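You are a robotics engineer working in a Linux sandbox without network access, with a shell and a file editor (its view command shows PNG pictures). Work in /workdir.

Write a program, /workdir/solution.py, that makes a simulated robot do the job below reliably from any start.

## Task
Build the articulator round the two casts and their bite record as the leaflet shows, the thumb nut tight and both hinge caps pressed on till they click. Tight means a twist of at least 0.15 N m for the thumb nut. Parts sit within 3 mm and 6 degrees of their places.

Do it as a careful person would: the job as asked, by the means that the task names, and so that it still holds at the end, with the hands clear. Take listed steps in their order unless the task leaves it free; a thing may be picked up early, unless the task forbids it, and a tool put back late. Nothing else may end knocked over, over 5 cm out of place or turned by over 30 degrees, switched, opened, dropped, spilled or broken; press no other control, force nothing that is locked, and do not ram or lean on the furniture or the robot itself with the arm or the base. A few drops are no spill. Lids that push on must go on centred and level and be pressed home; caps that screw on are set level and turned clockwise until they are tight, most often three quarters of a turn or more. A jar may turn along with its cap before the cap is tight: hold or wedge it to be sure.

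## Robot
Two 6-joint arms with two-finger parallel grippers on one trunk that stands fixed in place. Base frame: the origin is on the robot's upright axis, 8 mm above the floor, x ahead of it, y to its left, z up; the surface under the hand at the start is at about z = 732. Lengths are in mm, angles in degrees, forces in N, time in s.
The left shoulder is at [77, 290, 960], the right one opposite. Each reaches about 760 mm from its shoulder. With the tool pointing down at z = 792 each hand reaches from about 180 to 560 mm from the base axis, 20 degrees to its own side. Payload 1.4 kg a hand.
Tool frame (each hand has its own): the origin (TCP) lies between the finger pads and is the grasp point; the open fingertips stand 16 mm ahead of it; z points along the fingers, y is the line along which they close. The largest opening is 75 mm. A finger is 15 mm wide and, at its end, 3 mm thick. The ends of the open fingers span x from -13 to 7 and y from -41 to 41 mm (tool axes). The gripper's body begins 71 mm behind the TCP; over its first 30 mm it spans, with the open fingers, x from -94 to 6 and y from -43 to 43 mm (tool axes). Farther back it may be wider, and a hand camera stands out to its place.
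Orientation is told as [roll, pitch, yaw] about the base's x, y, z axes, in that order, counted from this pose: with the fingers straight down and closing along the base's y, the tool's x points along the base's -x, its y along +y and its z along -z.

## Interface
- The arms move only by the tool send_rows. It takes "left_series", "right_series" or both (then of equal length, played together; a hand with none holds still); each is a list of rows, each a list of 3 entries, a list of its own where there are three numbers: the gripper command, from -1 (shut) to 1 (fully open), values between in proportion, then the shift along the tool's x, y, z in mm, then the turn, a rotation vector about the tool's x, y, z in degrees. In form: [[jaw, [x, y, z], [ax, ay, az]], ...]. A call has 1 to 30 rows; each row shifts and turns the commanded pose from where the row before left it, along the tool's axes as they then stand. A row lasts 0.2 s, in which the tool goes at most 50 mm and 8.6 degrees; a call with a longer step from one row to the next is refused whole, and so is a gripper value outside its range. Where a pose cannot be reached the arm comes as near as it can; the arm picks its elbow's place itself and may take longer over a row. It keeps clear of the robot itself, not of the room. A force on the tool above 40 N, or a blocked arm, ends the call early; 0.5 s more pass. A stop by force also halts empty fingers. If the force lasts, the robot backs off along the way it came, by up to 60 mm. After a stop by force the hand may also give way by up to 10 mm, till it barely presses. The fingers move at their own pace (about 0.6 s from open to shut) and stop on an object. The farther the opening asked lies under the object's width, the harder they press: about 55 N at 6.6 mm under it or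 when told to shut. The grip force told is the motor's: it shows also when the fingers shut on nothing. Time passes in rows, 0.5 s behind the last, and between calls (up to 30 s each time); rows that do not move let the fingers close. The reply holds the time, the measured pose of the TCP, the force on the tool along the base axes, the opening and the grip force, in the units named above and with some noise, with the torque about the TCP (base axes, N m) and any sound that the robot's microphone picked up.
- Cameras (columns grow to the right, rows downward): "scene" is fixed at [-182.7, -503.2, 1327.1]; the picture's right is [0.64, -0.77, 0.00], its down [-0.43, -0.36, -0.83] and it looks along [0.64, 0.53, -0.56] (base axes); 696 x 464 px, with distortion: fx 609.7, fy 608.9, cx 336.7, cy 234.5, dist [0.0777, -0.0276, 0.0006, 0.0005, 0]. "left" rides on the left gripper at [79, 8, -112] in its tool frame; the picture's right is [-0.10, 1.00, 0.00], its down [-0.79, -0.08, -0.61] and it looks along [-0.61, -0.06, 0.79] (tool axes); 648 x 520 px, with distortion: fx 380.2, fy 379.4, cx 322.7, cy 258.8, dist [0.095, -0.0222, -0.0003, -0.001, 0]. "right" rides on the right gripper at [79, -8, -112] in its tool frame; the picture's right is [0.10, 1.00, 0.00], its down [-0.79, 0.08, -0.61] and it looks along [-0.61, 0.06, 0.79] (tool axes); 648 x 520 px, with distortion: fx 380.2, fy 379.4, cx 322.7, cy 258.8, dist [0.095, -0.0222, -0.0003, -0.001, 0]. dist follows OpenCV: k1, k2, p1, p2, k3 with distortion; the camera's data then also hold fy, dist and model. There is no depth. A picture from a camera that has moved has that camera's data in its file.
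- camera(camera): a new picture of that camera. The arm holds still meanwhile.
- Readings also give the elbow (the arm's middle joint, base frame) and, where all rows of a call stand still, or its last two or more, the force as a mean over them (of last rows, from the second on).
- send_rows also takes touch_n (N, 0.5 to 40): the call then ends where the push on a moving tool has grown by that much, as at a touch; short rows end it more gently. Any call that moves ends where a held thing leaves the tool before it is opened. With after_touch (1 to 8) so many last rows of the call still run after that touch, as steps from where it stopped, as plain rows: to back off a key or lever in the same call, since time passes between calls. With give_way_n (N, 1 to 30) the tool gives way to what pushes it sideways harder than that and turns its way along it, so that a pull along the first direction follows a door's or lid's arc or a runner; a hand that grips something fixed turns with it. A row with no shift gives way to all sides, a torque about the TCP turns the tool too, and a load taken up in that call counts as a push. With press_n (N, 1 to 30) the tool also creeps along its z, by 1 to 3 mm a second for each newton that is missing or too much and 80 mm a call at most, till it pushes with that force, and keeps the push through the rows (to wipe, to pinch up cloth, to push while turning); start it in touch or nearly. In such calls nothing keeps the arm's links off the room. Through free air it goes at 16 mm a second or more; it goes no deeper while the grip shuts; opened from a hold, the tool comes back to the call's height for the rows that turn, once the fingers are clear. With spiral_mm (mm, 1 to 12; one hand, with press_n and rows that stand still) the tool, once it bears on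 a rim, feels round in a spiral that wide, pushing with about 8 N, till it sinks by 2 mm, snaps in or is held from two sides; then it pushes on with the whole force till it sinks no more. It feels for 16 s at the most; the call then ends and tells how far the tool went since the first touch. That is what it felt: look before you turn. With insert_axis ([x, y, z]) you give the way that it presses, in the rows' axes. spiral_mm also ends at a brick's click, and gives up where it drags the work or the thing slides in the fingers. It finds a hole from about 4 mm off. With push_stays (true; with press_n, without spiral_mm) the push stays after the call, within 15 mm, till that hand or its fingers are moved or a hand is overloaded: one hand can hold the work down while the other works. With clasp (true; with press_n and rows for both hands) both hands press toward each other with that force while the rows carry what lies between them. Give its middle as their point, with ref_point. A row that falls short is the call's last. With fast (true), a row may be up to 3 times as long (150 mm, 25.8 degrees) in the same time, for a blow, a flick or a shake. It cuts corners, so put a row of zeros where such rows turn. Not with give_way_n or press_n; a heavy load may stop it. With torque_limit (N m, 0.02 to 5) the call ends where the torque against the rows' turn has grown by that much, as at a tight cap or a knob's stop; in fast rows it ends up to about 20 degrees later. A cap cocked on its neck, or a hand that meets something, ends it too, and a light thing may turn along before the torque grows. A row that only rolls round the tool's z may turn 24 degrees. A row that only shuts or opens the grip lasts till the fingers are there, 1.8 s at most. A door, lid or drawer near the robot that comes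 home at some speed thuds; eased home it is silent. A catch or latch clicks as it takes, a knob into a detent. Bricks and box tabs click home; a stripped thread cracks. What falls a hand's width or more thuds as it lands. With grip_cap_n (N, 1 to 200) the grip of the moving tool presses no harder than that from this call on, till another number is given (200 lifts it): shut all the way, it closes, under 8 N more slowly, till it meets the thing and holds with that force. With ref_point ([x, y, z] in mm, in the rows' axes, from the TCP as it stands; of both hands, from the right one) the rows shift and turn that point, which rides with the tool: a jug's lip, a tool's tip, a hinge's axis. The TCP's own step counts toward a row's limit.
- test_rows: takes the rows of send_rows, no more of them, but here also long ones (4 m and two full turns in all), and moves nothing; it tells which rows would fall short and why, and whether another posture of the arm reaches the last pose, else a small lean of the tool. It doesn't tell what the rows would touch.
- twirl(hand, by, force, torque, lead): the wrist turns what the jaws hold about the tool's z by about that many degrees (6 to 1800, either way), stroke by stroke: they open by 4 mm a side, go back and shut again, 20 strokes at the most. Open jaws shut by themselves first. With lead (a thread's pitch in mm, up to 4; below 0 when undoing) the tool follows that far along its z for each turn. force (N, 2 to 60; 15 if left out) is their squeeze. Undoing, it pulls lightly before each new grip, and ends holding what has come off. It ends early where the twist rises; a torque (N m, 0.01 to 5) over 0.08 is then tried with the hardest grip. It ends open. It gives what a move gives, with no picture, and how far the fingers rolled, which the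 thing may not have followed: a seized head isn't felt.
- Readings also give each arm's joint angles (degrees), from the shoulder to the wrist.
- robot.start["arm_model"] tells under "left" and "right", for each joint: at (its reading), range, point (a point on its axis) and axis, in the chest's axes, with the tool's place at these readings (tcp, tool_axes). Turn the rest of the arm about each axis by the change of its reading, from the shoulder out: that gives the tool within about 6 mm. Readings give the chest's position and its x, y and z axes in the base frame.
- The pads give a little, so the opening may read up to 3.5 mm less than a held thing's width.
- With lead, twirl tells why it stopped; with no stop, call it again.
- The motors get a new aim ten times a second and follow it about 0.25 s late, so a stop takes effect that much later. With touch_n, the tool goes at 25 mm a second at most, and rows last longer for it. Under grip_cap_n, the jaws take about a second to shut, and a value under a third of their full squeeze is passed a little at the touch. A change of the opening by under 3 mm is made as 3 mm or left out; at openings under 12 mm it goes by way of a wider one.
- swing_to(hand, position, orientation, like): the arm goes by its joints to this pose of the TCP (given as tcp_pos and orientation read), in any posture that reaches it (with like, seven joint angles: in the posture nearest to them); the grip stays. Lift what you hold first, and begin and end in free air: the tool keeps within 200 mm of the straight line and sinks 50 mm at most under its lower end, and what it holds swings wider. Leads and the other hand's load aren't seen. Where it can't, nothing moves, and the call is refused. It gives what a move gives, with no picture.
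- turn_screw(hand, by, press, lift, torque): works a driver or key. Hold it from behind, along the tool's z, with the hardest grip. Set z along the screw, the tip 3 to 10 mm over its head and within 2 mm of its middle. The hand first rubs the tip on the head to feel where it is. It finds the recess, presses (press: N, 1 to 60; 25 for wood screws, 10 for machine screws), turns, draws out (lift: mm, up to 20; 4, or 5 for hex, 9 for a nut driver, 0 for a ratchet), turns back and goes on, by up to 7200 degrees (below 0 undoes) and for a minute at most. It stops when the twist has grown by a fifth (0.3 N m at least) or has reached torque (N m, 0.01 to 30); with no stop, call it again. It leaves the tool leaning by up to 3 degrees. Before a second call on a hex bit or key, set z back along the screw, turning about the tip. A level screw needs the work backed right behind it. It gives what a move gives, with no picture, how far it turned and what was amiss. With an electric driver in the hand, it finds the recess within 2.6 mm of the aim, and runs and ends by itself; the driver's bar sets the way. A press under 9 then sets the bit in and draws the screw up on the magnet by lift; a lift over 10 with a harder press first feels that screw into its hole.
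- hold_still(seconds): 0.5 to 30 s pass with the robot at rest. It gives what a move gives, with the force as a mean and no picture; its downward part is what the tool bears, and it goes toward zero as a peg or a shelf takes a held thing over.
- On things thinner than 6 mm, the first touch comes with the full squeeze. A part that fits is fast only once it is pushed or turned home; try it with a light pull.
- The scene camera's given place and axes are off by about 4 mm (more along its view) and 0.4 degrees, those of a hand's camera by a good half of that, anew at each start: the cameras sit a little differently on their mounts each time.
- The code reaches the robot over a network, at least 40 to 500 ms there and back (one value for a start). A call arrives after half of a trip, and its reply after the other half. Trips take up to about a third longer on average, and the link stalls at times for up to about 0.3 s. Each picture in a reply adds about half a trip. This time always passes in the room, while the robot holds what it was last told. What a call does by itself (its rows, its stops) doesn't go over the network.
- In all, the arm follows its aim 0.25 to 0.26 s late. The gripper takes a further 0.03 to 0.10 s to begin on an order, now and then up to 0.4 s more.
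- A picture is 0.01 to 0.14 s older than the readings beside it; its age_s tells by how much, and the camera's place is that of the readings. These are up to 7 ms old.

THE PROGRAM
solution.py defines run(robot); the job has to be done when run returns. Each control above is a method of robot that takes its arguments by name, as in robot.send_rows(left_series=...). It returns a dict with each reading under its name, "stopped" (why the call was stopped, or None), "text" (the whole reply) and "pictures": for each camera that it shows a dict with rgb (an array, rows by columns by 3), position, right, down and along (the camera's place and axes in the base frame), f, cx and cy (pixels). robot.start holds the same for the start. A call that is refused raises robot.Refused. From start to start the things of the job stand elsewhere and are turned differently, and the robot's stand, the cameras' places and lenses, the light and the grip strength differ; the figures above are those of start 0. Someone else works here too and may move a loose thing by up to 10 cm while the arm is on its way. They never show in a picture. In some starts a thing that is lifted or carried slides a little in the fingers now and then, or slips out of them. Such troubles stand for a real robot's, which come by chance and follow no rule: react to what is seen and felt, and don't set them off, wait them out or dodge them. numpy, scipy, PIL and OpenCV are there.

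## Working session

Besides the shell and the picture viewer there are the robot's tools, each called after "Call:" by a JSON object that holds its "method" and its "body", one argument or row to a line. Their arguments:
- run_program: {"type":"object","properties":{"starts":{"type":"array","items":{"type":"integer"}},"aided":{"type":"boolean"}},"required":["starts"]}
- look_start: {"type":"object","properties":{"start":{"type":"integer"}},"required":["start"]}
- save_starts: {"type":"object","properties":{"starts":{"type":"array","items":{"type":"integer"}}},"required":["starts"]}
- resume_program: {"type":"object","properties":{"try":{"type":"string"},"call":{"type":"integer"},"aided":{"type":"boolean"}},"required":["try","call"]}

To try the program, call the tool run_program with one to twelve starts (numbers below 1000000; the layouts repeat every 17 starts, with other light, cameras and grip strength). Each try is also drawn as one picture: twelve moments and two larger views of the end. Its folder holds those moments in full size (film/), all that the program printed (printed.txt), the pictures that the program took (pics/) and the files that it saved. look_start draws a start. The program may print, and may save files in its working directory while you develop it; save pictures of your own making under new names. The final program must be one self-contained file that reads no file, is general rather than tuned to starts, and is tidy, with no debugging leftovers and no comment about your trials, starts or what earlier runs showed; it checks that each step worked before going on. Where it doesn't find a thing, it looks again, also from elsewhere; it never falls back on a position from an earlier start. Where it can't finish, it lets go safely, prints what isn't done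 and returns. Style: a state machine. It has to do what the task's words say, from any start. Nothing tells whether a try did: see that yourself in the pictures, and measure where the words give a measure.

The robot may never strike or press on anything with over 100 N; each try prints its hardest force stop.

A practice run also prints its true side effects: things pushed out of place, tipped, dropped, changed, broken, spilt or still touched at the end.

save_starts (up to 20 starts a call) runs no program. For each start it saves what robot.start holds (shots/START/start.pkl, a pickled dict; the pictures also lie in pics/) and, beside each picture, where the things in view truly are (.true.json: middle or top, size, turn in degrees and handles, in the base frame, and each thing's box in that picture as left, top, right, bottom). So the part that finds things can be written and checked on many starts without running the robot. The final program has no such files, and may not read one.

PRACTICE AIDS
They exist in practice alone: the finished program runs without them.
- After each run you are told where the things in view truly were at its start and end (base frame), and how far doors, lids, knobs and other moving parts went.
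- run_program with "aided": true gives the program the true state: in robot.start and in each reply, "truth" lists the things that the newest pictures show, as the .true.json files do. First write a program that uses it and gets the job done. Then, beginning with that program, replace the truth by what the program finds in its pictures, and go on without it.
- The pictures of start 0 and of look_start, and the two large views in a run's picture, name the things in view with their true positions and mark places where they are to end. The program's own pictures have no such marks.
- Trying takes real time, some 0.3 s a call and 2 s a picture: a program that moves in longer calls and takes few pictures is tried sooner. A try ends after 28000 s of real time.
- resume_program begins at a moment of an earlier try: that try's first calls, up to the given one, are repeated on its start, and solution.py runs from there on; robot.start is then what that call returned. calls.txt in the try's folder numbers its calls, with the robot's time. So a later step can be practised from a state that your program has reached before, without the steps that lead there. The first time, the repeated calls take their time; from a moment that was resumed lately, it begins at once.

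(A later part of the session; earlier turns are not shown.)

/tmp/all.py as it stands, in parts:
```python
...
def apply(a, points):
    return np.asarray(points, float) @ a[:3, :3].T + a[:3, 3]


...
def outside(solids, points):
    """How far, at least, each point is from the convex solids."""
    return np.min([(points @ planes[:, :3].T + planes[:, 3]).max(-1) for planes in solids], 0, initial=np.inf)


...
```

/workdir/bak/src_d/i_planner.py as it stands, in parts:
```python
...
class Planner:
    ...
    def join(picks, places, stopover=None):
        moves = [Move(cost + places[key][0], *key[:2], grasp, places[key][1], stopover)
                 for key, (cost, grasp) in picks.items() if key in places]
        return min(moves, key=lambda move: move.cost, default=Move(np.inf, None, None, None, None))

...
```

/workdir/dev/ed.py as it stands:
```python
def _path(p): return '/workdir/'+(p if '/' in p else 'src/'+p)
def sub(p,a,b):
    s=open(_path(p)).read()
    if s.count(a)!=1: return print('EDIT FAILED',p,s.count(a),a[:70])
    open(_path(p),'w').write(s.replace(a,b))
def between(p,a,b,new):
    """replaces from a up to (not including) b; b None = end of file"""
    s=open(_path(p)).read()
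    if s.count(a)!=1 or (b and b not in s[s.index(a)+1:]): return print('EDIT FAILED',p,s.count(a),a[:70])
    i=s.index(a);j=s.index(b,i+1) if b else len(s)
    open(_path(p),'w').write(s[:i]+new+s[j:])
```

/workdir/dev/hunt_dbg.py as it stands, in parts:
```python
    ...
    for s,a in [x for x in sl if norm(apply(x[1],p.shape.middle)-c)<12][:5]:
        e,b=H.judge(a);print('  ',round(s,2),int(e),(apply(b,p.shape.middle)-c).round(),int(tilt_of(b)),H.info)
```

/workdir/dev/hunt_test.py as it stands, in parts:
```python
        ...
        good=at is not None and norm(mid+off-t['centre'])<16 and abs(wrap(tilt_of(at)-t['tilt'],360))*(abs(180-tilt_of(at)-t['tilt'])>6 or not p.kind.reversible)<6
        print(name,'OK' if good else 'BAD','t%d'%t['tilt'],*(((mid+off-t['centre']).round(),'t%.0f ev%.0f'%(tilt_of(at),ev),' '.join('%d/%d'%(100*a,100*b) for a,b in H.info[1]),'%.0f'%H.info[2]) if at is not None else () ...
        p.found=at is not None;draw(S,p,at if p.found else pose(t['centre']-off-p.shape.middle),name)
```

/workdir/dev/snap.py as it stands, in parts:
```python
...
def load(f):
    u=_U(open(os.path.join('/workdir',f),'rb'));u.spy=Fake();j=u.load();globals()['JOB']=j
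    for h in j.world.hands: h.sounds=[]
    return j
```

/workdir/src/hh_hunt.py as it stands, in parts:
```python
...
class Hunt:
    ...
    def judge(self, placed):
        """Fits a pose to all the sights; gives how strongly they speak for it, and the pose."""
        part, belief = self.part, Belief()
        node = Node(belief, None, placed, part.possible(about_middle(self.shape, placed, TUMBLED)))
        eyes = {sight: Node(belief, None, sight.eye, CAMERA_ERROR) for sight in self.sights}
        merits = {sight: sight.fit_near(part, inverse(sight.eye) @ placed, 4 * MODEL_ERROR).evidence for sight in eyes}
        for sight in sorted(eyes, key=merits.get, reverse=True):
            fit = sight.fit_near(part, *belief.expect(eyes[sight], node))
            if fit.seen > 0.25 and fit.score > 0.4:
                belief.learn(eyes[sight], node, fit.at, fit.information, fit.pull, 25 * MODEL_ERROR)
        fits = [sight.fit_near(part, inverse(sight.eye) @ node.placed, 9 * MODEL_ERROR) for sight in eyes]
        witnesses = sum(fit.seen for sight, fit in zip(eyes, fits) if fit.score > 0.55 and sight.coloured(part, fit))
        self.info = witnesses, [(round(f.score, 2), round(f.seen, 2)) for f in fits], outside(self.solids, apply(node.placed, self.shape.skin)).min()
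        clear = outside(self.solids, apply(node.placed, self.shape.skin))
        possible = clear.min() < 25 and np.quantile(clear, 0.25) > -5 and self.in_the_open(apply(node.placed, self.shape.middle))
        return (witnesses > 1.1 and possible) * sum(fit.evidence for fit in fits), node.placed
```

View /tmp/m6.png

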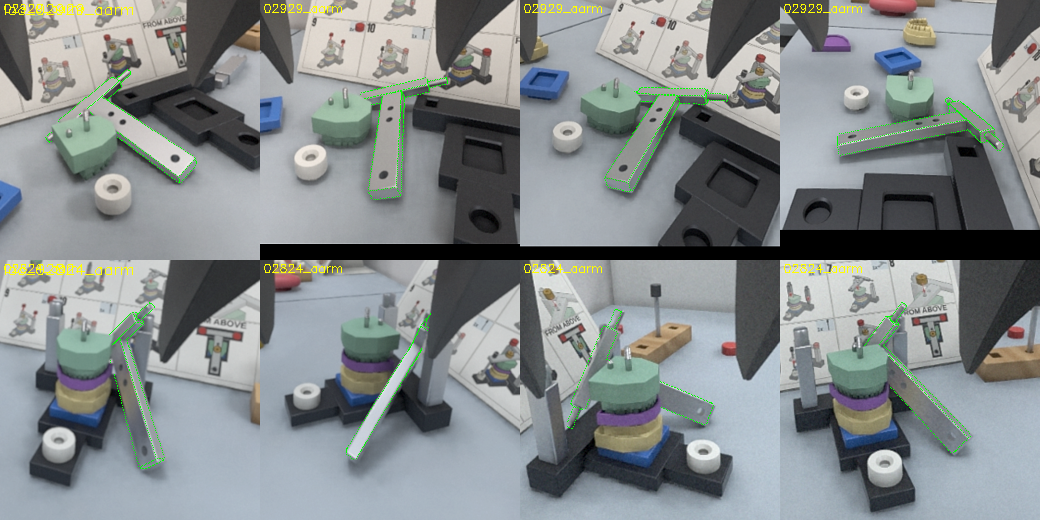

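```bash
cd /workdir && cat > /tmp/e1.py <<'EOF'
from ed import *
between('hh_hunt.py','        self.info = witnesses','        clear = outside(self.solids, apply(node','')
sub('dev/hunt_test.py',""",' '.join('%d/%d'%(100*a,100*b) for a,b in H.info[1]),'%.0f'%H.info[2])""",")")
sub('dev/hunt_dbg.py',",H.info)",")")
EOF
dev/py /tmp/e1.py; sed -n 90,130p dev/wrapper.py; python3 dev/build.py; cp src/* bak/src_f/; cat dev/story.sh
```

```text
        log('%s %s #%d t=%.0f cpu=%.0f' % (name.upper(), s.part.name if s.part else '', s.robot.n, s.robot.clock, time.process_time() - _T0))
        if name in SNAP: snapshot(s, name)
        try: out = f(s)
        except Exception as e:
            log('  SETBACK', repr(e)); raise
        finally: open('log.txt', 'w').write('\n'.join(_log) + '\n')
        if name in ('plan', 'look_ahead', 'make_room') and out == s.approach: log('   ', s.part.name, s.move.hand.name, s.move.grip, 'tilt %.0f cost %.1f' % (s.move.tilt, s.move.cost), 'stopover' if s.move.stopover else '')
        if name in ('make_room', 'press') and s.touch: log('    touch', s.touch.hand.name, 'cost %.1f lean %.0f' % (s.touch.cost, 180 - tilt_of(s.touch.attitude)), s.touch.shift)
        if name in ('search', 'draw') and s.part.parent: log('    now', s.part.found, s.part.middle, 'tilt %.0f' % tilt_of(s.part.placed))
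        if name == 'verify': log('    seat error', tw(inverse(s.world.frame.placed @ s.part.seat) @ s.part.placed))
        if name in ('survey', 'finish'):
            for x in s.world.things: log('   ', x.name, x.found, x.done, x.middle.round(1), '%.1f %.1f' % (wrap(yaw_of(x.placed) - 90), tilt_of(x.placed)))
            if name == 'finish':
                for x in s.world.parts: log('    MISFIT', x.name, tw(inverse(s.world.place_of(x)) @ x.placed).round(1))
            log('    bench', s.world.bench.placed[2, 3])
        return out
    setattr(Job, name, g)
SNAP = ('choose', 'search', 'lift', 'insert', 'tighten', 'recover', 'inspect')
STATES = 'prepare survey search look_again choose look_ahead make_room draw turn_back bring plan approach grip lift carry insert true_up release verify reach_nut grip_nut straighten_cast slacken tighten open_nut centre_arm press check_cap put_down recover inspect finish'.split()
def run(robot):
    global JOB
    for n in STATES:
        if hasattr(Job, n): _state(n)
    spy = Spy(robot); pickle.dump({k: v for k, v in robot.start.items() if k != 'pictures'}, open('start.pkl', 'wb'))
    try:
        if RESUME:
            u = _U(open(RESUME, 'rb')); u.spy = spy; JOB = u.load()
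            n, name = os.path.basename(RESUME)[1:-4].split('_', 1); spy.n = int(n)
            JOB.prepare = getattr(JOB, name)
        else: JOB = Job(spy)
        JOB.run()
    except Exception: log(traceback.format_exc()); print(traceback.format_exc()[-700:])
    open('log.txt', 'w').write('\n'.join(_log) + '\n'); pickle.dump(spy.calls, open('calls.pkl', 'wb'))
    print('calls %d pics %d clock %.0f cpu %.0f' % (spy.n, spy.pics, spy.clock, time.process_time() - _T0))
2659 lines
#!/bin/bash
# story.sh run [pattern]: compact list of plans, searches and setbacks
grep -E "^(SEARCH|TURN_BACK|DRAW)|SETBACK|  now |cost [0-9]" /workdir/runs/$1/log.txt | sed -E 's/Grip\(width=([0-9]+).*yaw=([0-9.]+), cost=[0-9.]+\)/w\1 y\2/; s/ t=[0-9]+ cpu/ cpu/; s/SETBACK Setback/!!/; s/ +/ /g' | cut -c1-90 | uniq -c | sed -E 's/^ +1 //' | tr '\n' '|'; echo
```

Call:
{"method": "run_program", "body": {
  "starts": [14,16,5,28,19,22,25,30],
  "aided": true
}}

```text
start 14: the program ran to its end; ended at 1857 s after 853 calls; force stops 1, the hardest at 40 N; side effects: none; picture: runs/030_start14/film.png
truly, at the start (base frame, mm): incisal table middle [567.0, 344.0, 754.0], turned 81.0 degrees; mounting plate middle [508.0, 254.0, 753.0], turned -168.0 degrees; yellow lower cast middle [414.0, 311.0, 763.0], turned -122.0 degrees; bite record middle [388.0, 195.0, 749.0], turned -23.0 degrees; green upper cast middle [487.0, 171.0, 773.0], turned 6.0 degrees; fork post middle [511.0, -242.0, 810.0], turned -92.0 degrees; fork post middle [508.0, -342.0, 810.0], turned -92.0 degrees; articulator arm middle [397.0, -130.0, 749.0], turned -90.0 degrees; incisal pin middle [510.0, -294.0, 805.0], turned -92.0 degrees; hinge cap middle [371.0, -310.0, 751.0], turned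 39.0 degrees; hinge cap middle [591.0, -266.0, 751.0], turned -42.0 degrees; thumb nut middle [514.0, -165.0, 750.0], turned -153.0 degrees; articulator frame middle [409.0, 42.0, 757.0], turned -91.0 degrees; disinfectant spray bottle middle [519.0, -611.0, 1026.0], turned -91.0 degrees; disinfectant spray bottle trigger middle [519.0, -580.0, 1093.0], turned to -0.0 degrees (shut 0.0, open 20.0); post stand middle [510.0, -292.0, 758.0], turned -92.0 degrees
truly, at the end (base frame, mm): incisal table middle [346.0, 42.0, 764.0], turned 25.0 degrees; mounting plate middle [418.0, 41.0, 763.0], turned -92.0 degrees; yellow lower cast middle [418.0, 41.0, 786.0], turned -94.0 degrees; bite record middle [415.0, 42.0, 807.0], turned -94.0 degrees; green upper cast middle [417.0, 42.0, 839.0], turned -92.0 degrees; fork post middle [476.0, 96.0, 808.0], turned -91.0 degrees; fork post middle [473.0, -15.0, 808.0], turned -91.0 degrees; articulator arm middle [407.0, 42.0, 851.0], turned -91.0 degrees; incisal pin middle [346.0, 42.0, 825.0], turned -9.0 degrees; hinge cap middle [473.0, -15.0, 866.0], turned 101.0 degrees; hinge cap middle [476.0, 96.0, 866.0], turned -90.0 degrees; thumb nut middle [418.0, 42.0, 864.0], turned -129.0 degrees; disinfectant spray bottle trigger middle [519.0, -580.0, 1093.0], turned to -0.0 degrees (shut 0.0, open 20.0); model tongue middle [409.0, 537.0, 764.0], turned -91.0 degrees; disinfectant spray bottle middle [519.0, -611.0, 1026.0], turned -91.0 degrees; post stand middle [509.0, -292.0, 758.0], turned -92.0 degrees
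truly, parts that move: disinfectant spray bottle trigger turns from 0 (shut) to 20 (open) degrees: -0 at the start, -0 to -0 on the way, -0 at the end
grip, arm: stopped: stopped in row 1 (right hand): the force on the tool passed its limit at 40 N (the readings are from after the stop); the commanded pose is now the measured one
calls 853 pics 161 clock 1857 cpu 155

start 16: the program ran to its end; ended at 2497 s after 1172 calls; force stops 0; side effects: none; picture: runs/030_start16/film.png
truly, at the start (base frame, mm): incisal table middle [518.0, 441.0, 746.0], turned 60.0 degrees; mounting plate middle [532.0, 302.0, 745.0], turned -3.0 degrees; yellow lower cast middle [427.0, 285.0, 754.0], turned 174.0 degrees; bite record middle [410.0, 387.0, 740.0], turned 90.0 degrees; green upper cast middle [616.0, 298.0, 765.0], turned -84.0 degrees; fork post middle [649.0, -94.0, 802.0], turned -81.0 degrees; fork post middle [665.0, -192.0, 802.0], turned -81.0 degrees; articulator arm middle [505.0, -83.0, 741.0], turned -76.0 degrees; incisal pin middle [658.0, -145.0, 797.0], turned -81.0 degrees; hinge cap middle [753.0, -143.0, 742.0], turned -141.0 degrees; hinge cap middle [509.0, -224.0, 742.0], turned 77.0 degrees; thumb nut middle [610.0, -340.0, 742.0], turned 16.0 degrees; articulator frame middle [535.0, 101.0, 749.0], turned -86.0 degrees; disinfectant spray bottle middle [705.0, -538.0, 1017.0], turned -86.0 degrees; disinfectant spray bottle trigger middle [702.0, -507.0, 1085.0], turned to -0.0 degrees (shut 0.0, open 20.0)
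truly, at the end (base frame, mm): incisal table middle [473.0, 96.0, 756.0], turned 14.0 degrees; mounting plate middle [544.0, 102.0, 755.0], turned -86.0 degrees; yellow lower cast middle [544.0, 101.0, 777.0], turned -87.0 degrees; bite record middle [540.0, 102.0, 799.0], turned -87.0 degrees; green upper cast middle [543.0, 103.0, 830.0], turned -86.0 degrees; fork post middle [597.0, 161.0, 800.0], turned -86.0 degrees; fork post middle [605.0, 51.0, 800.0], turned -86.0 degrees; articulator arm middle [535.0, 102.0, 843.0], turned -86.0 degrees; incisal pin middle [650.0, -147.0, 797.0], turned -81.0 degrees; hinge cap middle [753.0, -143.0, 742.0], turned -141.0 degrees; hinge cap middle [597.0, 161.0, 857.0], turned 145.0 degrees; thumb nut middle [544.0, 103.0, 856.0], turned 70.0 degrees; model tongue middle [490.0, 595.0, 756.0], turned -86.0 degrees; model molar middle [406.0, 680.0, 764.0], turned -86.0 degrees; model incisor middle [458.0, 684.0, 767.0], turned -86.0 degrees; disinfectant spray bottle trigger middle [702.0, -507.0, 1085.0], turned to -0.0 degrees (shut 0.0, open 20.0)
truly, parts that move: disinfectant spray bottle trigger turns from 0 (shut) to 20 (open) degrees: -0 at the start, -0 to -0 on the way, -0 at the end
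the right cap is nowhere to be seen
the right cap is nowhere to be seen
not done: the right cap is not fitted
not done: the incisal pin is not fitted
calls 1172 pics 311 clock 2497 cpu 322

start 5: the program ran to its end; ended at 1887 s after 866 calls; force stops 0; side effects: none; picture: runs/030_start5/film.png
truly, at the start (base frame, mm): incisal table middle [371.0, 287.0, 746.0], turned -155.0 degrees; mounting plate middle [323.0, 181.0, 745.0], turned 80.0 degrees; yellow lower cast middle [502.0, 357.0, 754.0], turned -138.0 degrees; bite record middle [498.0, 249.0, 740.0], turned 172.0 degrees; green upper cast middle [416.0, 199.0, 765.0], turned 171.0 degrees; fork post middle [562.0, -170.0, 802.0], turned -83.0 degrees; fork post middle [574.0, -269.0, 802.0], turned -83.0 degrees; articulator arm middle [419.0, -157.0, 741.0], turned 135.0 degrees; incisal pin middle [569.0, -221.0, 797.0], turned -83.0 degrees; hinge cap middle [375.0, -316.0, 742.0], turned 83.0 degrees; hinge cap middle [458.0, -339.0, 742.0], turned -165.0 degrees; thumb nut middle [519.0, 156.0, 742.0], turned -19.0 degrees; articulator frame middle [457.0, 44.0, 749.0], turned -88.0 degrees; post stand middle [568.0, -219.0, 750.0], turned -83.0 degrees; articulator leaflet middle [698.0, 143.0, 867.0], turned -88.0 degrees
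truly, at the end (base frame, mm): incisal table middle [394.0, 42.0, 756.0], turned 166.0 degrees; mounting plate middle [466.0, 44.0, 755.0], turned 91.0 degrees; yellow lower cast middle [466.0, 44.0, 777.0], turned -91.0 degrees; bite record middle [463.0, 45.0, 799.0], turned -91.0 degrees; green upper cast middle [465.0, 44.0, 830.0], turned -87.0 degrees; fork post middle [521.0, 102.0, 800.0], turned -88.0 degrees; fork post middle [525.0, -8.0, 800.0], turned -88.0 degrees; articulator arm middle [455.0, 45.0, 843.0], turned -88.0 degrees; incisal pin middle [394.0, 42.0, 817.0], turned -55.0 degrees; hinge cap middle [525.0, -8.0, 857.0], turned 72.0 degrees; hinge cap middle [521.0, 102.0, 857.0], turned -123.0 degrees; thumb nut middle [465.0, 44.0, 856.0], turned -127.0 degrees; model tongue middle [429.0, 539.0, 756.0], turned -88.0 degrees; model molar middle [348.0, 627.0, 764.0], turned -88.0 degrees; disinfectant spray bottle middle [604.0, -601.0, 1017.0], turned -88.0 degrees; tooth stand middle [425.0, 658.0, 750.0], turned -88.0 degrees
bring, thumb nut: stopped: stopped in row 16 (left hand): the held thing left the tool; the commanded pose is now the measured one
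calls 866 pics 182 clock 1887 cpu 161

start 28: the program ran to its end; ended at 1663 s after 947 calls; force stops 0; side effects: none; picture: runs/030_start28/film.png
truly, at the start (base frame, mm): incisal table middle [305.0, 273.0, 748.0], turned -4.0 degrees; mounting plate middle [374.0, 326.0, 747.0], turned -68.0 degrees; yellow lower cast middle [396.0, 421.0, 757.0], turned -178.0 degrees; bite record middle [452.0, 331.0, 742.0], turned -90.0 degrees; green upper cast middle [479.0, 506.0, 767.0], turned 119.0 degrees; fork post middle [503.0, -68.0, 804.0], turned -91.0 degrees; fork post middle [502.0, -168.0, 804.0], turned -91.0 degrees; articulator arm middle [339.0, -226.0, 743.0], turned -95.0 degrees; incisal pin middle [503.0, -120.0, 799.0], turned -91.0 degrees; hinge cap middle [339.0, -41.0, 744.0], turned -51.0 degrees; hinge cap middle [712.0, -116.0, 744.0], turned 159.0 degrees; thumb nut middle [509.0, 43.0, 744.0], turned -118.0 degrees; disinfectant spray bottle middle [532.0, -478.0, 1019.0], turned -91.0 degrees; articulator frame middle [419.0, 173.0, 751.0], turned -91.0 degrees; disinfectant spray bottle trigger middle [533.0, -447.0, 1087.0], turned to -0.0 degrees (shut 0.0, open 20.0); articulator leaflet middle [662.0, 175.0, 870.0], turned -89.0 degrees
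truly, at the end (base frame, mm): incisal table middle [357.0, 174.0, 758.0], turned -26.0 degrees; mounting plate middle [428.0, 174.0, 757.0], turned -92.0 degrees; yellow lower cast middle [428.0, 174.0, 780.0], turned -93.0 degrees; bite record middle [425.0, 173.0, 801.0], turned -92.0 degrees; green upper cast middle [427.0, 173.0, 833.0], turned -90.0 degrees; fork post middle [485.0, 228.0, 802.0], turned -91.0 degrees; fork post middle [484.0, 118.0, 802.0], turned -91.0 degrees; articulator arm middle [417.0, 174.0, 845.0], turned -91.0 degrees; incisal pin middle [356.0, 174.0, 819.0], turned -55.0 degrees; hinge cap middle [484.0, 118.0, 860.0], turned -18.0 degrees; hinge cap middle [485.0, 228.0, 860.0], turned -134.0 degrees; thumb nut middle [427.0, 173.0, 858.0], turned -26.0 degrees; disinfectant spray bottle trigger middle [533.0, -447.0, 1087.0], turned to -0.0 degrees (shut 0.0, open 20.0); disinfectant spray bottle middle [532.0, -478.0, 1019.0], turned -91.0 degrees; articulator frame middle [419.0, 173.0, 751.0], turned -91.0 degrees; model tongue middle [417.0, 669.0, 758.0], turned -91.0 degrees
truly, parts that move: disinfectant spray bottle trigger turns from 0 (shut) to 20 (open) degrees: -0 at the start, -0 to -0 on the way, -0 at the end
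calls 947 pics 186 clock 1663 cpu 143

start 19: the program ran to its end; ended at 1784 s after 917 calls; force stops 0; side effects: none; picture: runs/030_start19/film.png
truly, at the start (base frame, mm): incisal table middle [363.0, 120.0, 744.0], turned 28.0 degrees; mounting plate middle [459.0, 166.0, 743.0], turned -92.0 degrees; yellow lower cast middle [439.0, 263.0, 753.0], turned 55.0 degrees; bite record middle [325.0, 293.0, 739.0], turned 116.0 degrees; green upper cast middle [549.0, 162.0, 763.0], turned -101.0 degrees; fork post middle [563.0, -285.0, 800.0], turned -94.0 degrees; fork post middle [556.0, -385.0, 800.0], turned -94.0 degrees; articulator arm middle [405.0, -202.0, 739.0], turned -97.0 degrees; incisal pin middle [560.0, -337.0, 795.0], turned -94.0 degrees; hinge cap middle [470.0, -313.0, 741.0], turned 94.0 degrees; hinge cap middle [481.0, -450.0, 741.0], turned -65.0 degrees; thumb nut middle [308.0, -66.0, 740.0], turned 131.0 degrees; articulator frame middle [447.0, -7.0, 747.0], turned -94.0 degrees; disinfectant spray bottle middle [522.0, -664.0, 1016.0], turned -94.0 degrees; post stand middle [560.0, -335.0, 748.0], turned -94.0 degrees; articulator leaflet middle [698.0, -22.0, 866.0], turned -95.0 degrees
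truly, at the end (base frame, mm): incisal table middle [385.0, -3.0, 754.0], turned 5.0 degrees; mounting plate middle [456.0, -7.0, 753.0], turned -95.0 degrees; yellow lower cast middle [455.0, -7.0, 776.0], turned -96.0 degrees; bite record middle [453.0, -7.0, 797.0], turned -95.0 degrees; green upper cast middle [456.0, -8.0, 829.0], turned -94.0 degrees; fork post middle [517.0, 44.0, 798.0], turned -94.0 degrees; fork post middle [509.0, -66.0, 798.0], turned -92.0 degrees; articulator arm middle [446.0, -7.0, 841.0], turned -94.0 degrees; incisal pin middle [385.0, -3.0, 815.0], turned -27.0 degrees; hinge cap middle [517.0, 44.0, 856.0], turned 134.0 degrees; hinge cap middle [509.0, -66.0, 856.0], turned -18.0 degrees; thumb nut middle [456.0, -8.0, 854.0], turned 144.0 degrees; model tongue middle [475.0, 488.0, 754.0], turned -94.0 degrees; model molar middle [404.0, 585.0, 763.0], turned -94.0 degrees; disinfectant spray bottle middle [522.0, -664.0, 1016.0], turned -94.0 degrees; model canine middle [507.0, 578.0, 767.0], turned -94.0 degrees
truly, parts that move: disinfectant spray bottle trigger turns from 0 (shut) to 20 (open) degrees: -0 at the start, -0 to -0 on the way, -0 at the end
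calls 917 pics 171 clock 1784 cpu 150

start 22: the program ran to its end; ended at 1599 s after 883 calls; force stops 0; side effects: none; picture: runs/030_start22/film.png
truly, at the start (base frame, mm): incisal table middle [371.0, 287.0, 754.0], turned -155.0 degrees; mounting plate middle [323.0, 181.0, 753.0], turned 80.0 degrees; yellow lower cast middle [502.0, 357.0, 763.0], turned -138.0 degrees; bite record middle [498.0, 249.0, 748.0], turned 172.0 degrees; green upper cast middle [416.0, 199.0, 773.0], turned 171.0 degrees; fork post middle [562.0, -170.0, 810.0], turned -83.0 degrees; fork post middle [574.0, -269.0, 810.0], turned -83.0 degrees; articulator arm middle [419.0, -157.0, 749.0], turned 135.0 degrees; incisal pin middle [569.0, -221.0, 805.0], turned -83.0 degrees; hinge cap middle [375.0, -316.0, 750.0], turned 83.0 degrees; hinge cap middle [458.0, -339.0, 750.0], turned -165.0 degrees; thumb nut middle [519.0, 156.0, 750.0], turned -19.0 degrees; articulator frame middle [457.0, 44.0, 757.0], turned -88.0 degrees; post stand middle [568.0, -219.0, 758.0], turned -83.0 degrees; articulator leaflet middle [698.0, 143.0, 876.0], turned -88.0 degrees
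truly, at the end (base frame, mm): incisal table middle [395.0, 41.0, 764.0], turned 167.0 degrees; mounting plate middle [466.0, 45.0, 763.0], turned 91.0 degrees; yellow lower cast middle [465.0, 45.0, 786.0], turned -90.0 degrees; bite record middle [462.0, 45.0, 807.0], turned -90.0 degrees; green upper cast middle [464.0, 45.0, 839.0], turned -89.0 degrees; fork post middle [521.0, 102.0, 808.0], turned -87.0 degrees; fork post middle [525.0, -8.0, 808.0], turned -88.0 degrees; articulator arm middle [455.0, 45.0, 851.0], turned -88.0 degrees; incisal pin middle [394.0, 42.0, 825.0], turned -16.0 degrees; hinge cap middle [525.0, -8.0, 866.0], turned 82.0 degrees; hinge cap middle [521.0, 102.0, 865.0], turned -118.0 degrees; thumb nut middle [464.0, 45.0, 864.0], turned 125.0 degrees; model tongue middle [429.0, 539.0, 764.0], turned -88.0 degrees; model molar middle [348.0, 627.0, 772.0], turned -88.0 degrees; model incisor middle [400.0, 629.0, 775.0], turned -88.0 degrees; disinfectant spray bottle trigger middle [603.0, -570.0, 1093.0], turned to -0.0 degrees (shut 0.0, open 20.0)
truly, parts that move: disinfectant spray bottle trigger turns from 0 (shut) to 20 (open) degrees: -0 at the start, -0 to -0 on the way, -0 at the end
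approach, arm: it is no longer there
calls 883 pics 174 clock 1599 cpu 165

start 25: the program ran to its end; ended at 1642 s after 921 calls; force stops 0; side effects: none; picture: runs/030_start25/film.png
truly, at the start (base frame, mm): incisal table middle [398.0, 266.0, 756.0], turned 53.0 degrees; mounting plate middle [397.0, 349.0, 755.0], turned 108.0 degrees; yellow lower cast middle [338.0, 187.0, 765.0], turned -36.0 degrees; bite record middle [525.0, 318.0, 751.0], turned 69.0 degrees; green upper cast middle [543.0, 157.0, 776.0], turned -101.0 degrees; fork post middle [591.0, -234.0, 812.0], turned -107.0 degrees; fork post middle [562.0, -329.0, 812.0], turned -107.0 degrees; articulator arm middle [375.0, -198.0, 751.0], turned -61.0 degrees; incisal pin middle [577.0, -283.0, 808.0], turned -107.0 degrees; hinge cap middle [517.0, -425.0, 753.0], turned -4.0 degrees; hinge cap middle [503.0, -286.0, 753.0], turned -94.0 degrees; thumb nut middle [525.0, -85.0, 752.0], turned 85.0 degrees; articulator frame middle [471.0, 34.0, 759.0], turned -94.0 degrees; disinfectant spray bottle middle [546.0, -623.0, 1028.0], turned -94.0 degrees; disinfectant spray bottle trigger middle [548.0, -592.0, 1096.0], turned to -0.0 degrees (shut 0.0, open 20.0); articulator leaflet middle [717.0, 64.0, 878.0], turned -95.0 degrees
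truly, at the end (base frame, mm): incisal table middle [409.0, 38.0, 766.0], turned 22.0 degrees; mounting plate middle [480.0, 34.0, 765.0], turned 85.0 degrees; yellow lower cast middle [479.0, 34.0, 788.0], turned -96.0 degrees; bite record middle [477.0, 34.0, 809.0], turned -95.0 degrees; green upper cast middle [479.0, 34.0, 841.0], turned -95.0 degrees; fork post middle [541.0, 85.0, 810.0], turned -94.0 degrees; fork post middle [533.0, -26.0, 810.0], turned -94.0 degrees; articulator arm middle [470.0, 35.0, 853.0], turned -94.0 degrees; incisal pin middle [409.0, 39.0, 828.0], turned -44.0 degrees; hinge cap middle [533.0, -26.0, 868.0], turned 62.0 degrees; hinge cap middle [541.0, 85.0, 868.0], turned -77.0 degrees; thumb nut middle [479.0, 34.0, 866.0], turned 76.0 degrees; disinfectant spray bottle trigger middle [548.0, -592.0, 1096.0], turned to -0.0 degrees (shut 0.0, open 20.0); disinfectant spray bottle middle [546.0, -623.0, 1028.0], turned -94.0 degrees; model tongue middle [499.0, 529.0, 767.0], turned -94.0 degrees; model molar middle [428.0, 626.0, 775.0], turned -94.0 degrees
truly, parts that move: disinfectant spray bottle trigger turns from 0 (shut) to 20 (open) degrees: -0 at the start, -0 to -0 on the way, -0 at the end
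calls 921 pics 187 clock 1642 cpu 154

start 30: the program ran to its end; ended at 1630 s after 858 calls; force stops 0; side effects: none; picture: runs/030_start30/film.png
truly, at the start (base frame, mm): incisal table middle [339.0, 265.0, 754.0], turned -87.0 degrees; mounting plate middle [442.0, 340.0, 753.0], turned -111.0 degrees; yellow lower cast middle [337.0, 421.0, 763.0], turned -55.0 degrees; bite record middle [569.0, 382.0, 748.0], turned 108.0 degrees; green upper cast middle [561.0, 232.0, 773.0], turned -88.0 degrees; fork post middle [561.0, -168.0, 810.0], turned -81.0 degrees; fork post middle [576.0, -267.0, 810.0], turned -81.0 degrees; articulator arm middle [406.0, -96.0, 749.0], turned -75.0 degrees; incisal pin middle [570.0, -220.0, 805.0], turned -81.0 degrees; hinge cap middle [570.0, -93.0, 750.0], turned 155.0 degrees; hinge cap middle [570.0, 40.0, 750.0], turned 159.0 degrees; thumb nut middle [452.0, 213.0, 750.0], turned 98.0 degrees; disinfectant spray bottle middle [578.0, -553.0, 1025.0], turned -90.0 degrees; articulator frame middle [455.0, 97.0, 757.0], turned -90.0 degrees; post stand middle [569.0, -218.0, 758.0], turned -81.0 degrees
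truly, at the end (base frame, mm): incisal table middle [393.0, 96.0, 764.0], turned -128.0 degrees; mounting plate middle [464.0, 97.0, 763.0], turned -91.0 degrees; yellow lower cast middle [463.0, 97.0, 786.0], turned -91.0 degrees; bite record middle [459.0, 96.0, 807.0], turned -91.0 degrees; green upper cast middle [462.0, 96.0, 839.0], turned -90.0 degrees; fork post middle [520.0, 152.0, 808.0], turned -90.0 degrees; fork post middle [521.0, 42.0, 808.0], turned -90.0 degrees; articulator arm middle [454.0, 97.0, 851.0], turned -90.0 degrees; incisal pin middle [393.0, 96.0, 825.0], turned -33.0 degrees; hinge cap middle [520.0, 152.0, 865.0], turned -177.0 degrees; hinge cap middle [521.0, 42.0, 865.0], turned 148.0 degrees; thumb nut middle [463.0, 96.0, 864.0], turned 67.0 degrees; disinfectant spray bottle middle [578.0, -553.0, 1025.0], turned -90.0 degrees; model tongue middle [445.0, 592.0, 764.0], turned -90.0 degrees; model molar middle [367.0, 684.0, 772.0], turned -90.0 degrees; model incisor middle [419.0, 684.0, 775.0], turned -90.0 degrees
truly, parts that move: disinfectant spray bottle trigger turns from 0 (shut) to 20 (open) degrees: -0 at the start, -0 to -0 on the way, -0 at the end
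calls 858 pics 172 clock 1630 cpu 159
```

```bash
cd /workdir; python3 dev/truth.py end runs/030_start* | cut -c1-260; dev/story.sh 030_start16; grep -n "SEARCH" -A12 runs/030_start16/log.txt | grep -E "SEARCH|look" | cut -c1-160 | head -20; grep -n "right cap" runs/030_start16/log.txt | head -5; grep -n "right cap" runs/026_start16/log.txt | head -3
```

```text
030_start14 tab 0,-1,0 | pla 0,-1,0 y-1 | low 1,-1,0 y-3 | rec -1,0,0 y-3 | upp -1,0,0 y-1 | Lpos 0,0,0 | Rpos -1,-1,0 | arm -1,0,0 | nut 0,0,0 | Lcap 0,0,0 | Rcap -1,-1,0 | pin 0,-1,-1
030_start16 tab 0,-1,0 | pla 0,0,0 | low 0,-1,-1 y-1 | rec -2,1,0 y-1 | upp 0,1,-1 | Lpos 0,1,0 | Rpos 0,0,0 | arm 1,1,0 | nut 0,1,0 | Lcap 0,1,-1
030_start19 tab 0,0,0 | pla 0,1,0 y-1 | low -1,1,0 y-2 | rec -1,0,0 y-1 | upp 1,0,0 | Lpos 0,1,0 | Rpos 0,0,0 y2 | arm 0,0,0 | nut 0,0,0 | Lcap 0,1,0 | Rcap 0,0,0 | pin 0,0,-1
030_start22 tab 0,-1,0 | pla 0,1,0 y-1 | low 0,1,0 y-2 | rec -2,1,0 y-2 | upp -1,1,0 y-1 | Lpos 0,1,0 y1 | Rpos 0,1,0 | arm -1,1,0 | nut -2,1,0 | Lcap 0,1,-1 | Rcap 0,1,0 | pin -1,0,-1 t2
030_start25 tab 0,0,0 | pla 0,1,0 y-1 | low -1,1,0 y-2 | rec -1,0,0 y-1 | upp -1,1,0 y-1 | Rpos 0,-1,0 | Lpos 0,1,0 | arm 0,1,0 | nut -1,1,0 | Lcap 0,1,0 | Rcap 0,-1,0 | pin 0,1,0 t1
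030_start28 tab 0,0,0 | pla 0,1,0 y-1 | low 0,1,0 y-2 | rec -1,0,0 y-1 | upp -1,0,0 y1 | Lpos -1,1,0 | Rpos 0,1,0 | arm -1,1,0 | nut -1,0,0 | Lcap -1,1,0 | Rcap 0,1,0 | pin -1,0,-1
030_start30 tab 0,-1,0 | pla 0,0,0 y-1 | low 0,0,0 y-1 | rec -3,-1,0 y-1 | upp -2,-1,0 | Rpos 0,0,0 | Lpos -1,0,0 | arm 0,0,0 | nut -1,-1,0 | Lcap -1,0,-1 | Rcap 0,0,-1 | pin 0,-1,-1
030_start5 tab -1,0,0 | pla 0,0,0 y-1 | low 0,0,-1 y-3 | rec -1,1,0 y-3 | upp -1,0,-1 y1 | Lpos 0,1,0 | Rpos 0,1,0 | arm -1,1,0 | nut -1,0,0 | Lcap 0,1,-1 | Rcap 0,1,-1 | pin -1,0,-1
SEARCH incisal table #38 cpu=10| now True [519.18 442.99 742.84] tilt 0|SEARCH right cap #56 cpu=22| now True [870.89 367.03 737.98] tilt 0| incisal table left w30 y0.0 tilt 12 cost 0.1 | mounting plate left w54 y0.0 tilt 24 cost 2.1 | lower cast left w58 y0.0 tilt 24 cost 2.2 | bite record left w48 y270 tilt 24 cost 2.8 | upper cast left w58 y0.0 tilt 24 cost 1.0 | left post right w18 y0.0 tilt 44 cost 13.6 stopover| left post left w18 y0.0 tilt 24 cost 3.0 | right post right w18 y0.0 tilt 49 cost 10.7 | arm right w26 y0.0 tilt 49 cost 4.5 | thumb nut right w24 y0.0 tilt 49 cost 2.9 | left cap right w27 y0.0 tilt 12 cost 5.2 stopover| left cap left w27 y0.0 tilt 36 cost 1.0 | touch left cost 0.4 lean 32 [0. 0. 0.]|SEARCH right cap #918 cpu=198| now False [882.26 267.26 737.17] tilt 0|SEARCH right cap #1045 cpu=261| now False [881.43 267.44 736.58] tilt 0|
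61:SEARCH incisal table #38 t=65 cpu=10
63-  look #40 p17 r 0.5s !llea 39/33, ssta 97/87, lpos 89/92, rpos 91/90, tnut 93/100, ipin 91/85
65-  look #42 p18 r 0.8s ffra 92/60, !llea 48/52, ssta 97/80, ucas 56/76, lpos 87/59, rpos 84/90, aarm 68/75, ipin 91/85
69-  look #45 p19 l 0.5s !llea 43/23, ssta 92/68, lpos 78/91, rpos 85/50, tnut 89/100, lcap 99/100, ipin 89/54
71-  look #47 p20 l 0.4s !llea 39/28, ssta 96/87, lpos 74/91, rpos 88/86, tnut 95/100, lcap 99/38, ipin 94/68
73-  look #49 p21 l 0.6s llea 69/20, ssta 96/70, lpos 82/90, rpos 72/55, aarm 75/98, tnut 90/100, lcap 99/100, ipin 94/85
87:SEARCH right cap #56 t=121 cpu=22
89-  look #58 p25 r 0.9s ffra 75/100, llea 57/56, ssta 98/60, itab 75/100, mpla 98/100, lcas 97/100, brec 98/34, ucas 63/78, lpos 79/90, aarm 72/81, ipin 94/85
92-  look #60 p26 r 0.6s ffra 91/100, llea 79/27, itab 85/100, mpla 97/100, lcas 96/78, brec 98/59, ucas 71/100, lpos 87/44, !aarm 49/26
96-  look #63 p27 l 1.0s ffra 74/100, !llea 45/68, ssta 97/72, ucas 74/60, lpos 84/82, rpos 75/50, aarm 71/99, lcap 99/70, ipin 88/59
99-  look #65 p28 l 0.7s ffra 84/100, llea 68/51, ssta 98/81, mpla 98/100, lcas 92/40, ucas 64/100, lpos 88/51, rpos 74/81, aarm 57/100, ipin 98/85
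1584:SEARCH right cap #918 t=1745 cpu=198
1587-  look #921 p210 l 0.7s llea 58/39
1589-  look #923 p211 l 0.2s llea 56/20, lcap 93/43
1591-  look #925 p212 l 1.2s ffra 63/28, llea 60/53, ssta 80/44, mpla 90/22, lcas 80/56, brec 86/29, ucas 62/29, lpos 83/77, rpos 91/38, aarm 82/43, tnut 87/32,
1594-  look #927 p213 l 1.2s llea 60/35, lpos 67/47, !rpos 46/43, aarm 78/47, tnut 95/28, lcap 98/100
1596-  look #929 p214 l 0.7s llea 67/38, lpos 84/39, lcap 68/22
1738:SEARCH right cap #1045 t=2115 cpu=261
1741-  look #1050 p261 l 0.7s llea 59/39
1743-  look #1052 p262 l 0.2s llea 58/20, lcap 93/36
57:    right cap False False [0.  0.  7.4] -90.0 0.0
87:SEARCH right cap #56 t=121 cpu=22
141:CHOOSE right cap #93 t=225 cpu=34
1584:SEARCH right cap #918 t=1745 cpu=198
1737:CHOOSE right cap #1045 t=2115 cpu=261
57:    right cap True False [ 748.  -148.9  737.4] -90.0 0.0
1503:LOOK_AHEAD right cap #849 t=1561 cpu=174
1504:PLAN right cap #849 t=1561 cpu=174
```

```bash
cd /workdir && n=$(grep -n "SETBACK" runs/030_start14/log.txt | head -1 | cut -d: -f1); sed -n "$((n-18)),$((n+14))p" runs/030_start14/log.txt | sed -E 's/ load .*//; s/ +/ /g' | cut -c1-170; echo; n=$(grep -n "SETBACK" runs/030_start22/log.txt | head -1 | cut -d: -f1); sed -n "$((n-2)),$((n+14))p" runs/030_start22/log.txt | grep -v follow | sed -E 's/ +/ /g' | cut -c1-170
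```

```text
 arm right Grip(width=26, level=6, low=2.5, x=19, yaw=0.0, cost=0.0) tilt 24 cost 1.0 
APPROACH arm #306 t=681 cpu=49
 jaws #307 (42.0,) 41.50 0.0 F [-0.7 0.8 -0.8]
 follow #308 r 6 [429. -43. 891.] q [ 37. 26. 92. 38. 102. 37.] err [-0.02 0.12 -0.59 -0.14 -0.01 -0.1 ]
 follow #309 r 7 [ 359. -153. 833.] q [ 28. 8. 132. 15. 99. 27.] err [-0.12 -0.65 0.73 -0.47 -0.1 -0.02]
 follow #310 r 5 [ 411. -125. 789.] q [ 28. 25. 119. 10. 99. 27.] err [0.22 0.01 0.12 0.37 0.07 0.19]
 look #311 p70 r 0.3s ffra 74/26, ssta 97/54, rpos 86/56, aarm 86/74, tnut 90/31, lcap 99/45
 surprise frame [-0.16 -0.25 -0.53 0.02 0.02 0.05]
 surprise arm [-0.21 -0.28 -0.62 0.07 -0.02 -0.05]
GRIP arm #311 t=693 cpu=49
 creep #312 [ 2.3 -0.5 -2.3 0.3 -0.3 0. ] -> [ 1.8 -0. 0.9 0.1 -0.6 0.1] dq [-0.22 0.56 0.03 -0.48 -0.25 0. ] F [-0.5 0. -0.1]
 follow #313 r 4 [ 417. -123. 767.] q [ 28. 29. 120. 5. 99. 26.] err [ 0.18 0.06 -0.89 0.63 0.13 0.26]
 look #314 p71 r 0.3s ffra 58/22, ssta 98/45, rpos 89/41, aarm 82/70, tnut 97/23, lcap 93/36
 surprise frame [-0. -0.41 -0.45 -0.02 0.05 -0. ]
 surprise arm [-0.01 -0.35 -0.38 0.01 0.02 -0.02]
 creep #315 [-2.9 -2.6 -7.7 -0.2 0.2 0.1] -> [-1.9 -0.6 -0.9 0. 0.6 0.2] dq [-0. 0.73 1.11 -2.11 0.47 0.09] F [-1.2 -0.7 -0.6]
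 creep #316 [-1.9 -0.6 -0.9 0. 0.6 0.2] -> [ 0.1 -0.3 -0.4 0. 0.1 0.2] dq [ 0. -0.05 -0.03 0.5 -0.4 0.02] F [-0.8 0.2 -0.2]
 #317 send_rows {'stopped': 'stopped in row 1 (right hand): the force on the tool passed its limit at 40 N (the readings are from after the stop); the commanded pose is n
 SETBACK Setback('stopped: stopped in row 1 (right hand): the force on the tool passed its limit at 40 N (the readings are from after the stop); the commanded pose is now
RECOVER arm #317 t=705 cpu=50
 #318 swing_to {'stops so far': '1, the hardest at 40 N'}
 #319 send_rows {'stops so far': '1, the hardest at 40 N'}
 jaws #319 (42.0,) 41.90 0.1 F [-0.5 -0.4 0.3]
 #320 send_rows {'stops so far': '1, the hardest at 40 N'}
 follow #320 r 5 [ 416. -124. 789.] q [ 28. 26. 119. 10. 99. 27.] err [-0.19 0.38 -0.37 -0.45 0.01 -0.05]
LOOK_AGAIN arm #320 t=711 cpu=50
 #321 send_rows {'stops so far': '1, the hardest at 40 N'}
 jaws #321 (75.0,) 75.00 0.0 F [-0.1 0.4 0.2]
 #322 send_rows {'stops so far': '1, the hardest at 40 N'}
 follow #322 r 3 [ 418. -124. 834.] q [ 28. 20. 115. 19. 99. 26.] err [-0.08 -0.25 -0.11 -0.06 0.02 0.01]
 #323 send_rows {'stops so far': '1, the hardest at 40 N'}
 follow #323 r 5 [ 334. -130. 883.] q [ 34. 2. 124. 32. 98. 31.] err [-0. -0.43 0.16 -0.09 0.25 0.07]
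 look #324 p72 r 1.1s ffra 75/46, llea 92/29, ssta 98/73, itab 94/49, mpla 95/58, lcas 98/77, brec 95/54, ucas 64/85, lpos 83/36, aarm 75/100, tnut 94/100, rcap 99/56, ip

 look #327 p75 l 0.6s ssta 95/72, !aarm 1/78, lcap 99/100, rcap 99/100, ipin 97/50
 SETBACK Setback('it is no longer there')
RECOVER arm #327 t=610 cpu=52
LOOK_AGAIN arm #328 t=613 cpu=52
CHOOSE arm #328 t=613 cpu=52
SEARCH arm #328 t=613 cpu=52
 jaws #330 (75.0,) 74.80 0.1 F [ 0.9 -0.9 -1.2]
 look #333 p76 l 0.5s ssta 96/82, ucas 89/49, rpos 84/55, lcap 99/100, rcap 99/100, ipin 95/54, +aarm 71/99
 surprise arm [-41.66 33.14 1.1 -0.24 -0.22 1.07]
 now True [406.52 -98.71 745.48] tilt 0
CHOOSE arm #333 t=621 cpu=53
LOOK_AHEAD arm #333 t=621 cpu=53
PLAN arm #333 t=621 cpu=53
 arm left Grip(width=26, level=6, low=2.5, x=19, yaw=0.0, cost=0.0) tilt 24 cost 0.8 
```

```bash
cd /workdir && cat dev/truth.py; ls shots/0 shots/0/pics; python3 -c "
import json;d=json.load(open('shots/0/pics/000_scene.true.json'))
L=d if isinstance(d,list) else d.get('things',d)
for x in L:
    if 'record' in x['name'] or 'frame' in x['name'] or 'cast' in x['name']: print(x)
print([x['name'] for x in L])"
```

```text
"""python3 dev/truth.py run [from [to]] : true poses of parts on the frame (frame axes, minus nominal), printed when they change; 'end' = last only"""
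import pickle,sys,numpy as np
NOM={'incisal table':(-62.5,0,7),'mounting plate':(9,0,6),'yellow lower cast':(8.5,0,29),'bite record':(7,0,50),'green upper cast':(8.5,0,82),'fork post':(66,55,51),'articulator arm':(-1,0,94),'thumb nut':(9,0,107),'hinge cap':(66,55,109),'incisal pin':(-62.5,0,69)}
def states(run):
    calls=pickle.load(open(f'/workdir/runs/{run}/calls.pkl','rb'));fr=None;st={}
    first=int(open(f'/workdir/runs/{run}/log.txt').readline().split('#')[1].split()[0])
    for i,(n,k,r) in enumerate(calls):
        if n!='camera' or 'truth' not in r: continue
        for t in r['truth']:
            if t['name']=='articulator frame': fr=t
        if not fr: continue
        a=np.radians(fr['yaw']+90);R=np.array([[np.cos(a),np.sin(a),0],[-np.sin(a),np.cos(a),0],[0,0,1]])
        for t in r['truth']:
            if t['name'] not in NOM: continue
            p=R@(np.array(t['centre'])-fr['centre']);nom=np.array(NOM[t['name']],float);name=t['name'].split()[-1][:3] if 'cast' not in t['name'] else t['name'].split()[1][:3]
            if nom[1]: name=('L' if p[1]>0 else 'R')+name;nom[1]*=np.sign(p[1])
            per=180 if name[-3:] in('pos','pla') else 360
            if np.linalg.norm(p-nom)<14: st[name]=(*np.round(p-nom).astype(int).tolist(),0 if name[-3:] in('tab','nut','cap','pin') else int((t['yaw']-fr['yaw']+per/2)%per-per/2),int(t['tilt']))
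        st['frame']=(*[int(v) for v in fr['centre']],int(fr['yaw']),0)
        yield first+i+1,dict(st)
fmt=lambda k,v:'%s %d,%d,%d%s%s'%(k,*v[:3],' y%d'%v[3] if v[3] else '',' t%d'%v[4] if v[4] else '')
if __name__=='__main__':
    if sys.argv[1]=='end':
        for run in sys.argv[2:]:
            run=run.rstrip('/').split('/')[-1];n,st=list(states(run))[-1];print(run,' | '.join(fmt(k,v) for k,v in st.items() if k!='frame'))
    else:
        a,b=(list(map(int,sys.argv[2:]))+[9999])[:2] if len(sys.argv)>2 else (0,9999);old={}
        for n,st in states(sys.argv[1]):
            if not a<=n<=b: continue
            ch=[fmt(k,v) for k,v in st.items() if old.get(k)!=v];old=st
            if ch: print(n,' | '.join(ch))
shots/0:
pics
start.pkl

shots/0/pics:
000_left.json
000_left.png
000_left.true.json
000_right.json
000_right.png
000_right.true.json
000_scene.json
000_scene.png
000_scene.true.json
{'name': 'yellow lower cast', 'centre': [255.0, 137.0, 752.0], 'size': [58.0, 57.0, 40.0], 'yaw': 17.0, 'tilt': 0, 'foot_top_z': [732.0, 772.0], 'box': [183, 253, 223, 289]}
{'name': 'bite record', 'centre': [508.0, 323.0, 738.0], 'size': [63.0, 48.0, 11.0], 'yaw': 77.0, 'tilt': 0, 'foot_top_z': [732.0, 743.0], 'box': [225, 174, 257, 195]}
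{'name': 'green upper cast', 'centre': [317.0, 241.0, 763.0], 'size': [58.0, 57.0, 60.0], 'yaw': -35.0, 'tilt': 0, 'foot_top_z': [732.0, 793.0], 'box': [172, 212, 210, 249]}
{'name': 'articulator frame', 'centre': [402.0, 94.0, 746.0], 'size': [148.0, 168.0, 28.0], 'yaw': -90.0, 'tilt': 0, 'foot_top_z': [732.0, 760.0], 'box': [244, 204, 312, 278]}
['incisal table', 'mounting plate', 'yellow lower cast', 'bite record', 'green upper cast', 'fork post', 'fork post', 'articulator arm', 'incisal pin', 'hinge cap', 'hinge cap', 'thumb nut', 'articulator frame', 'post stand', 'articulator leaflet']
```

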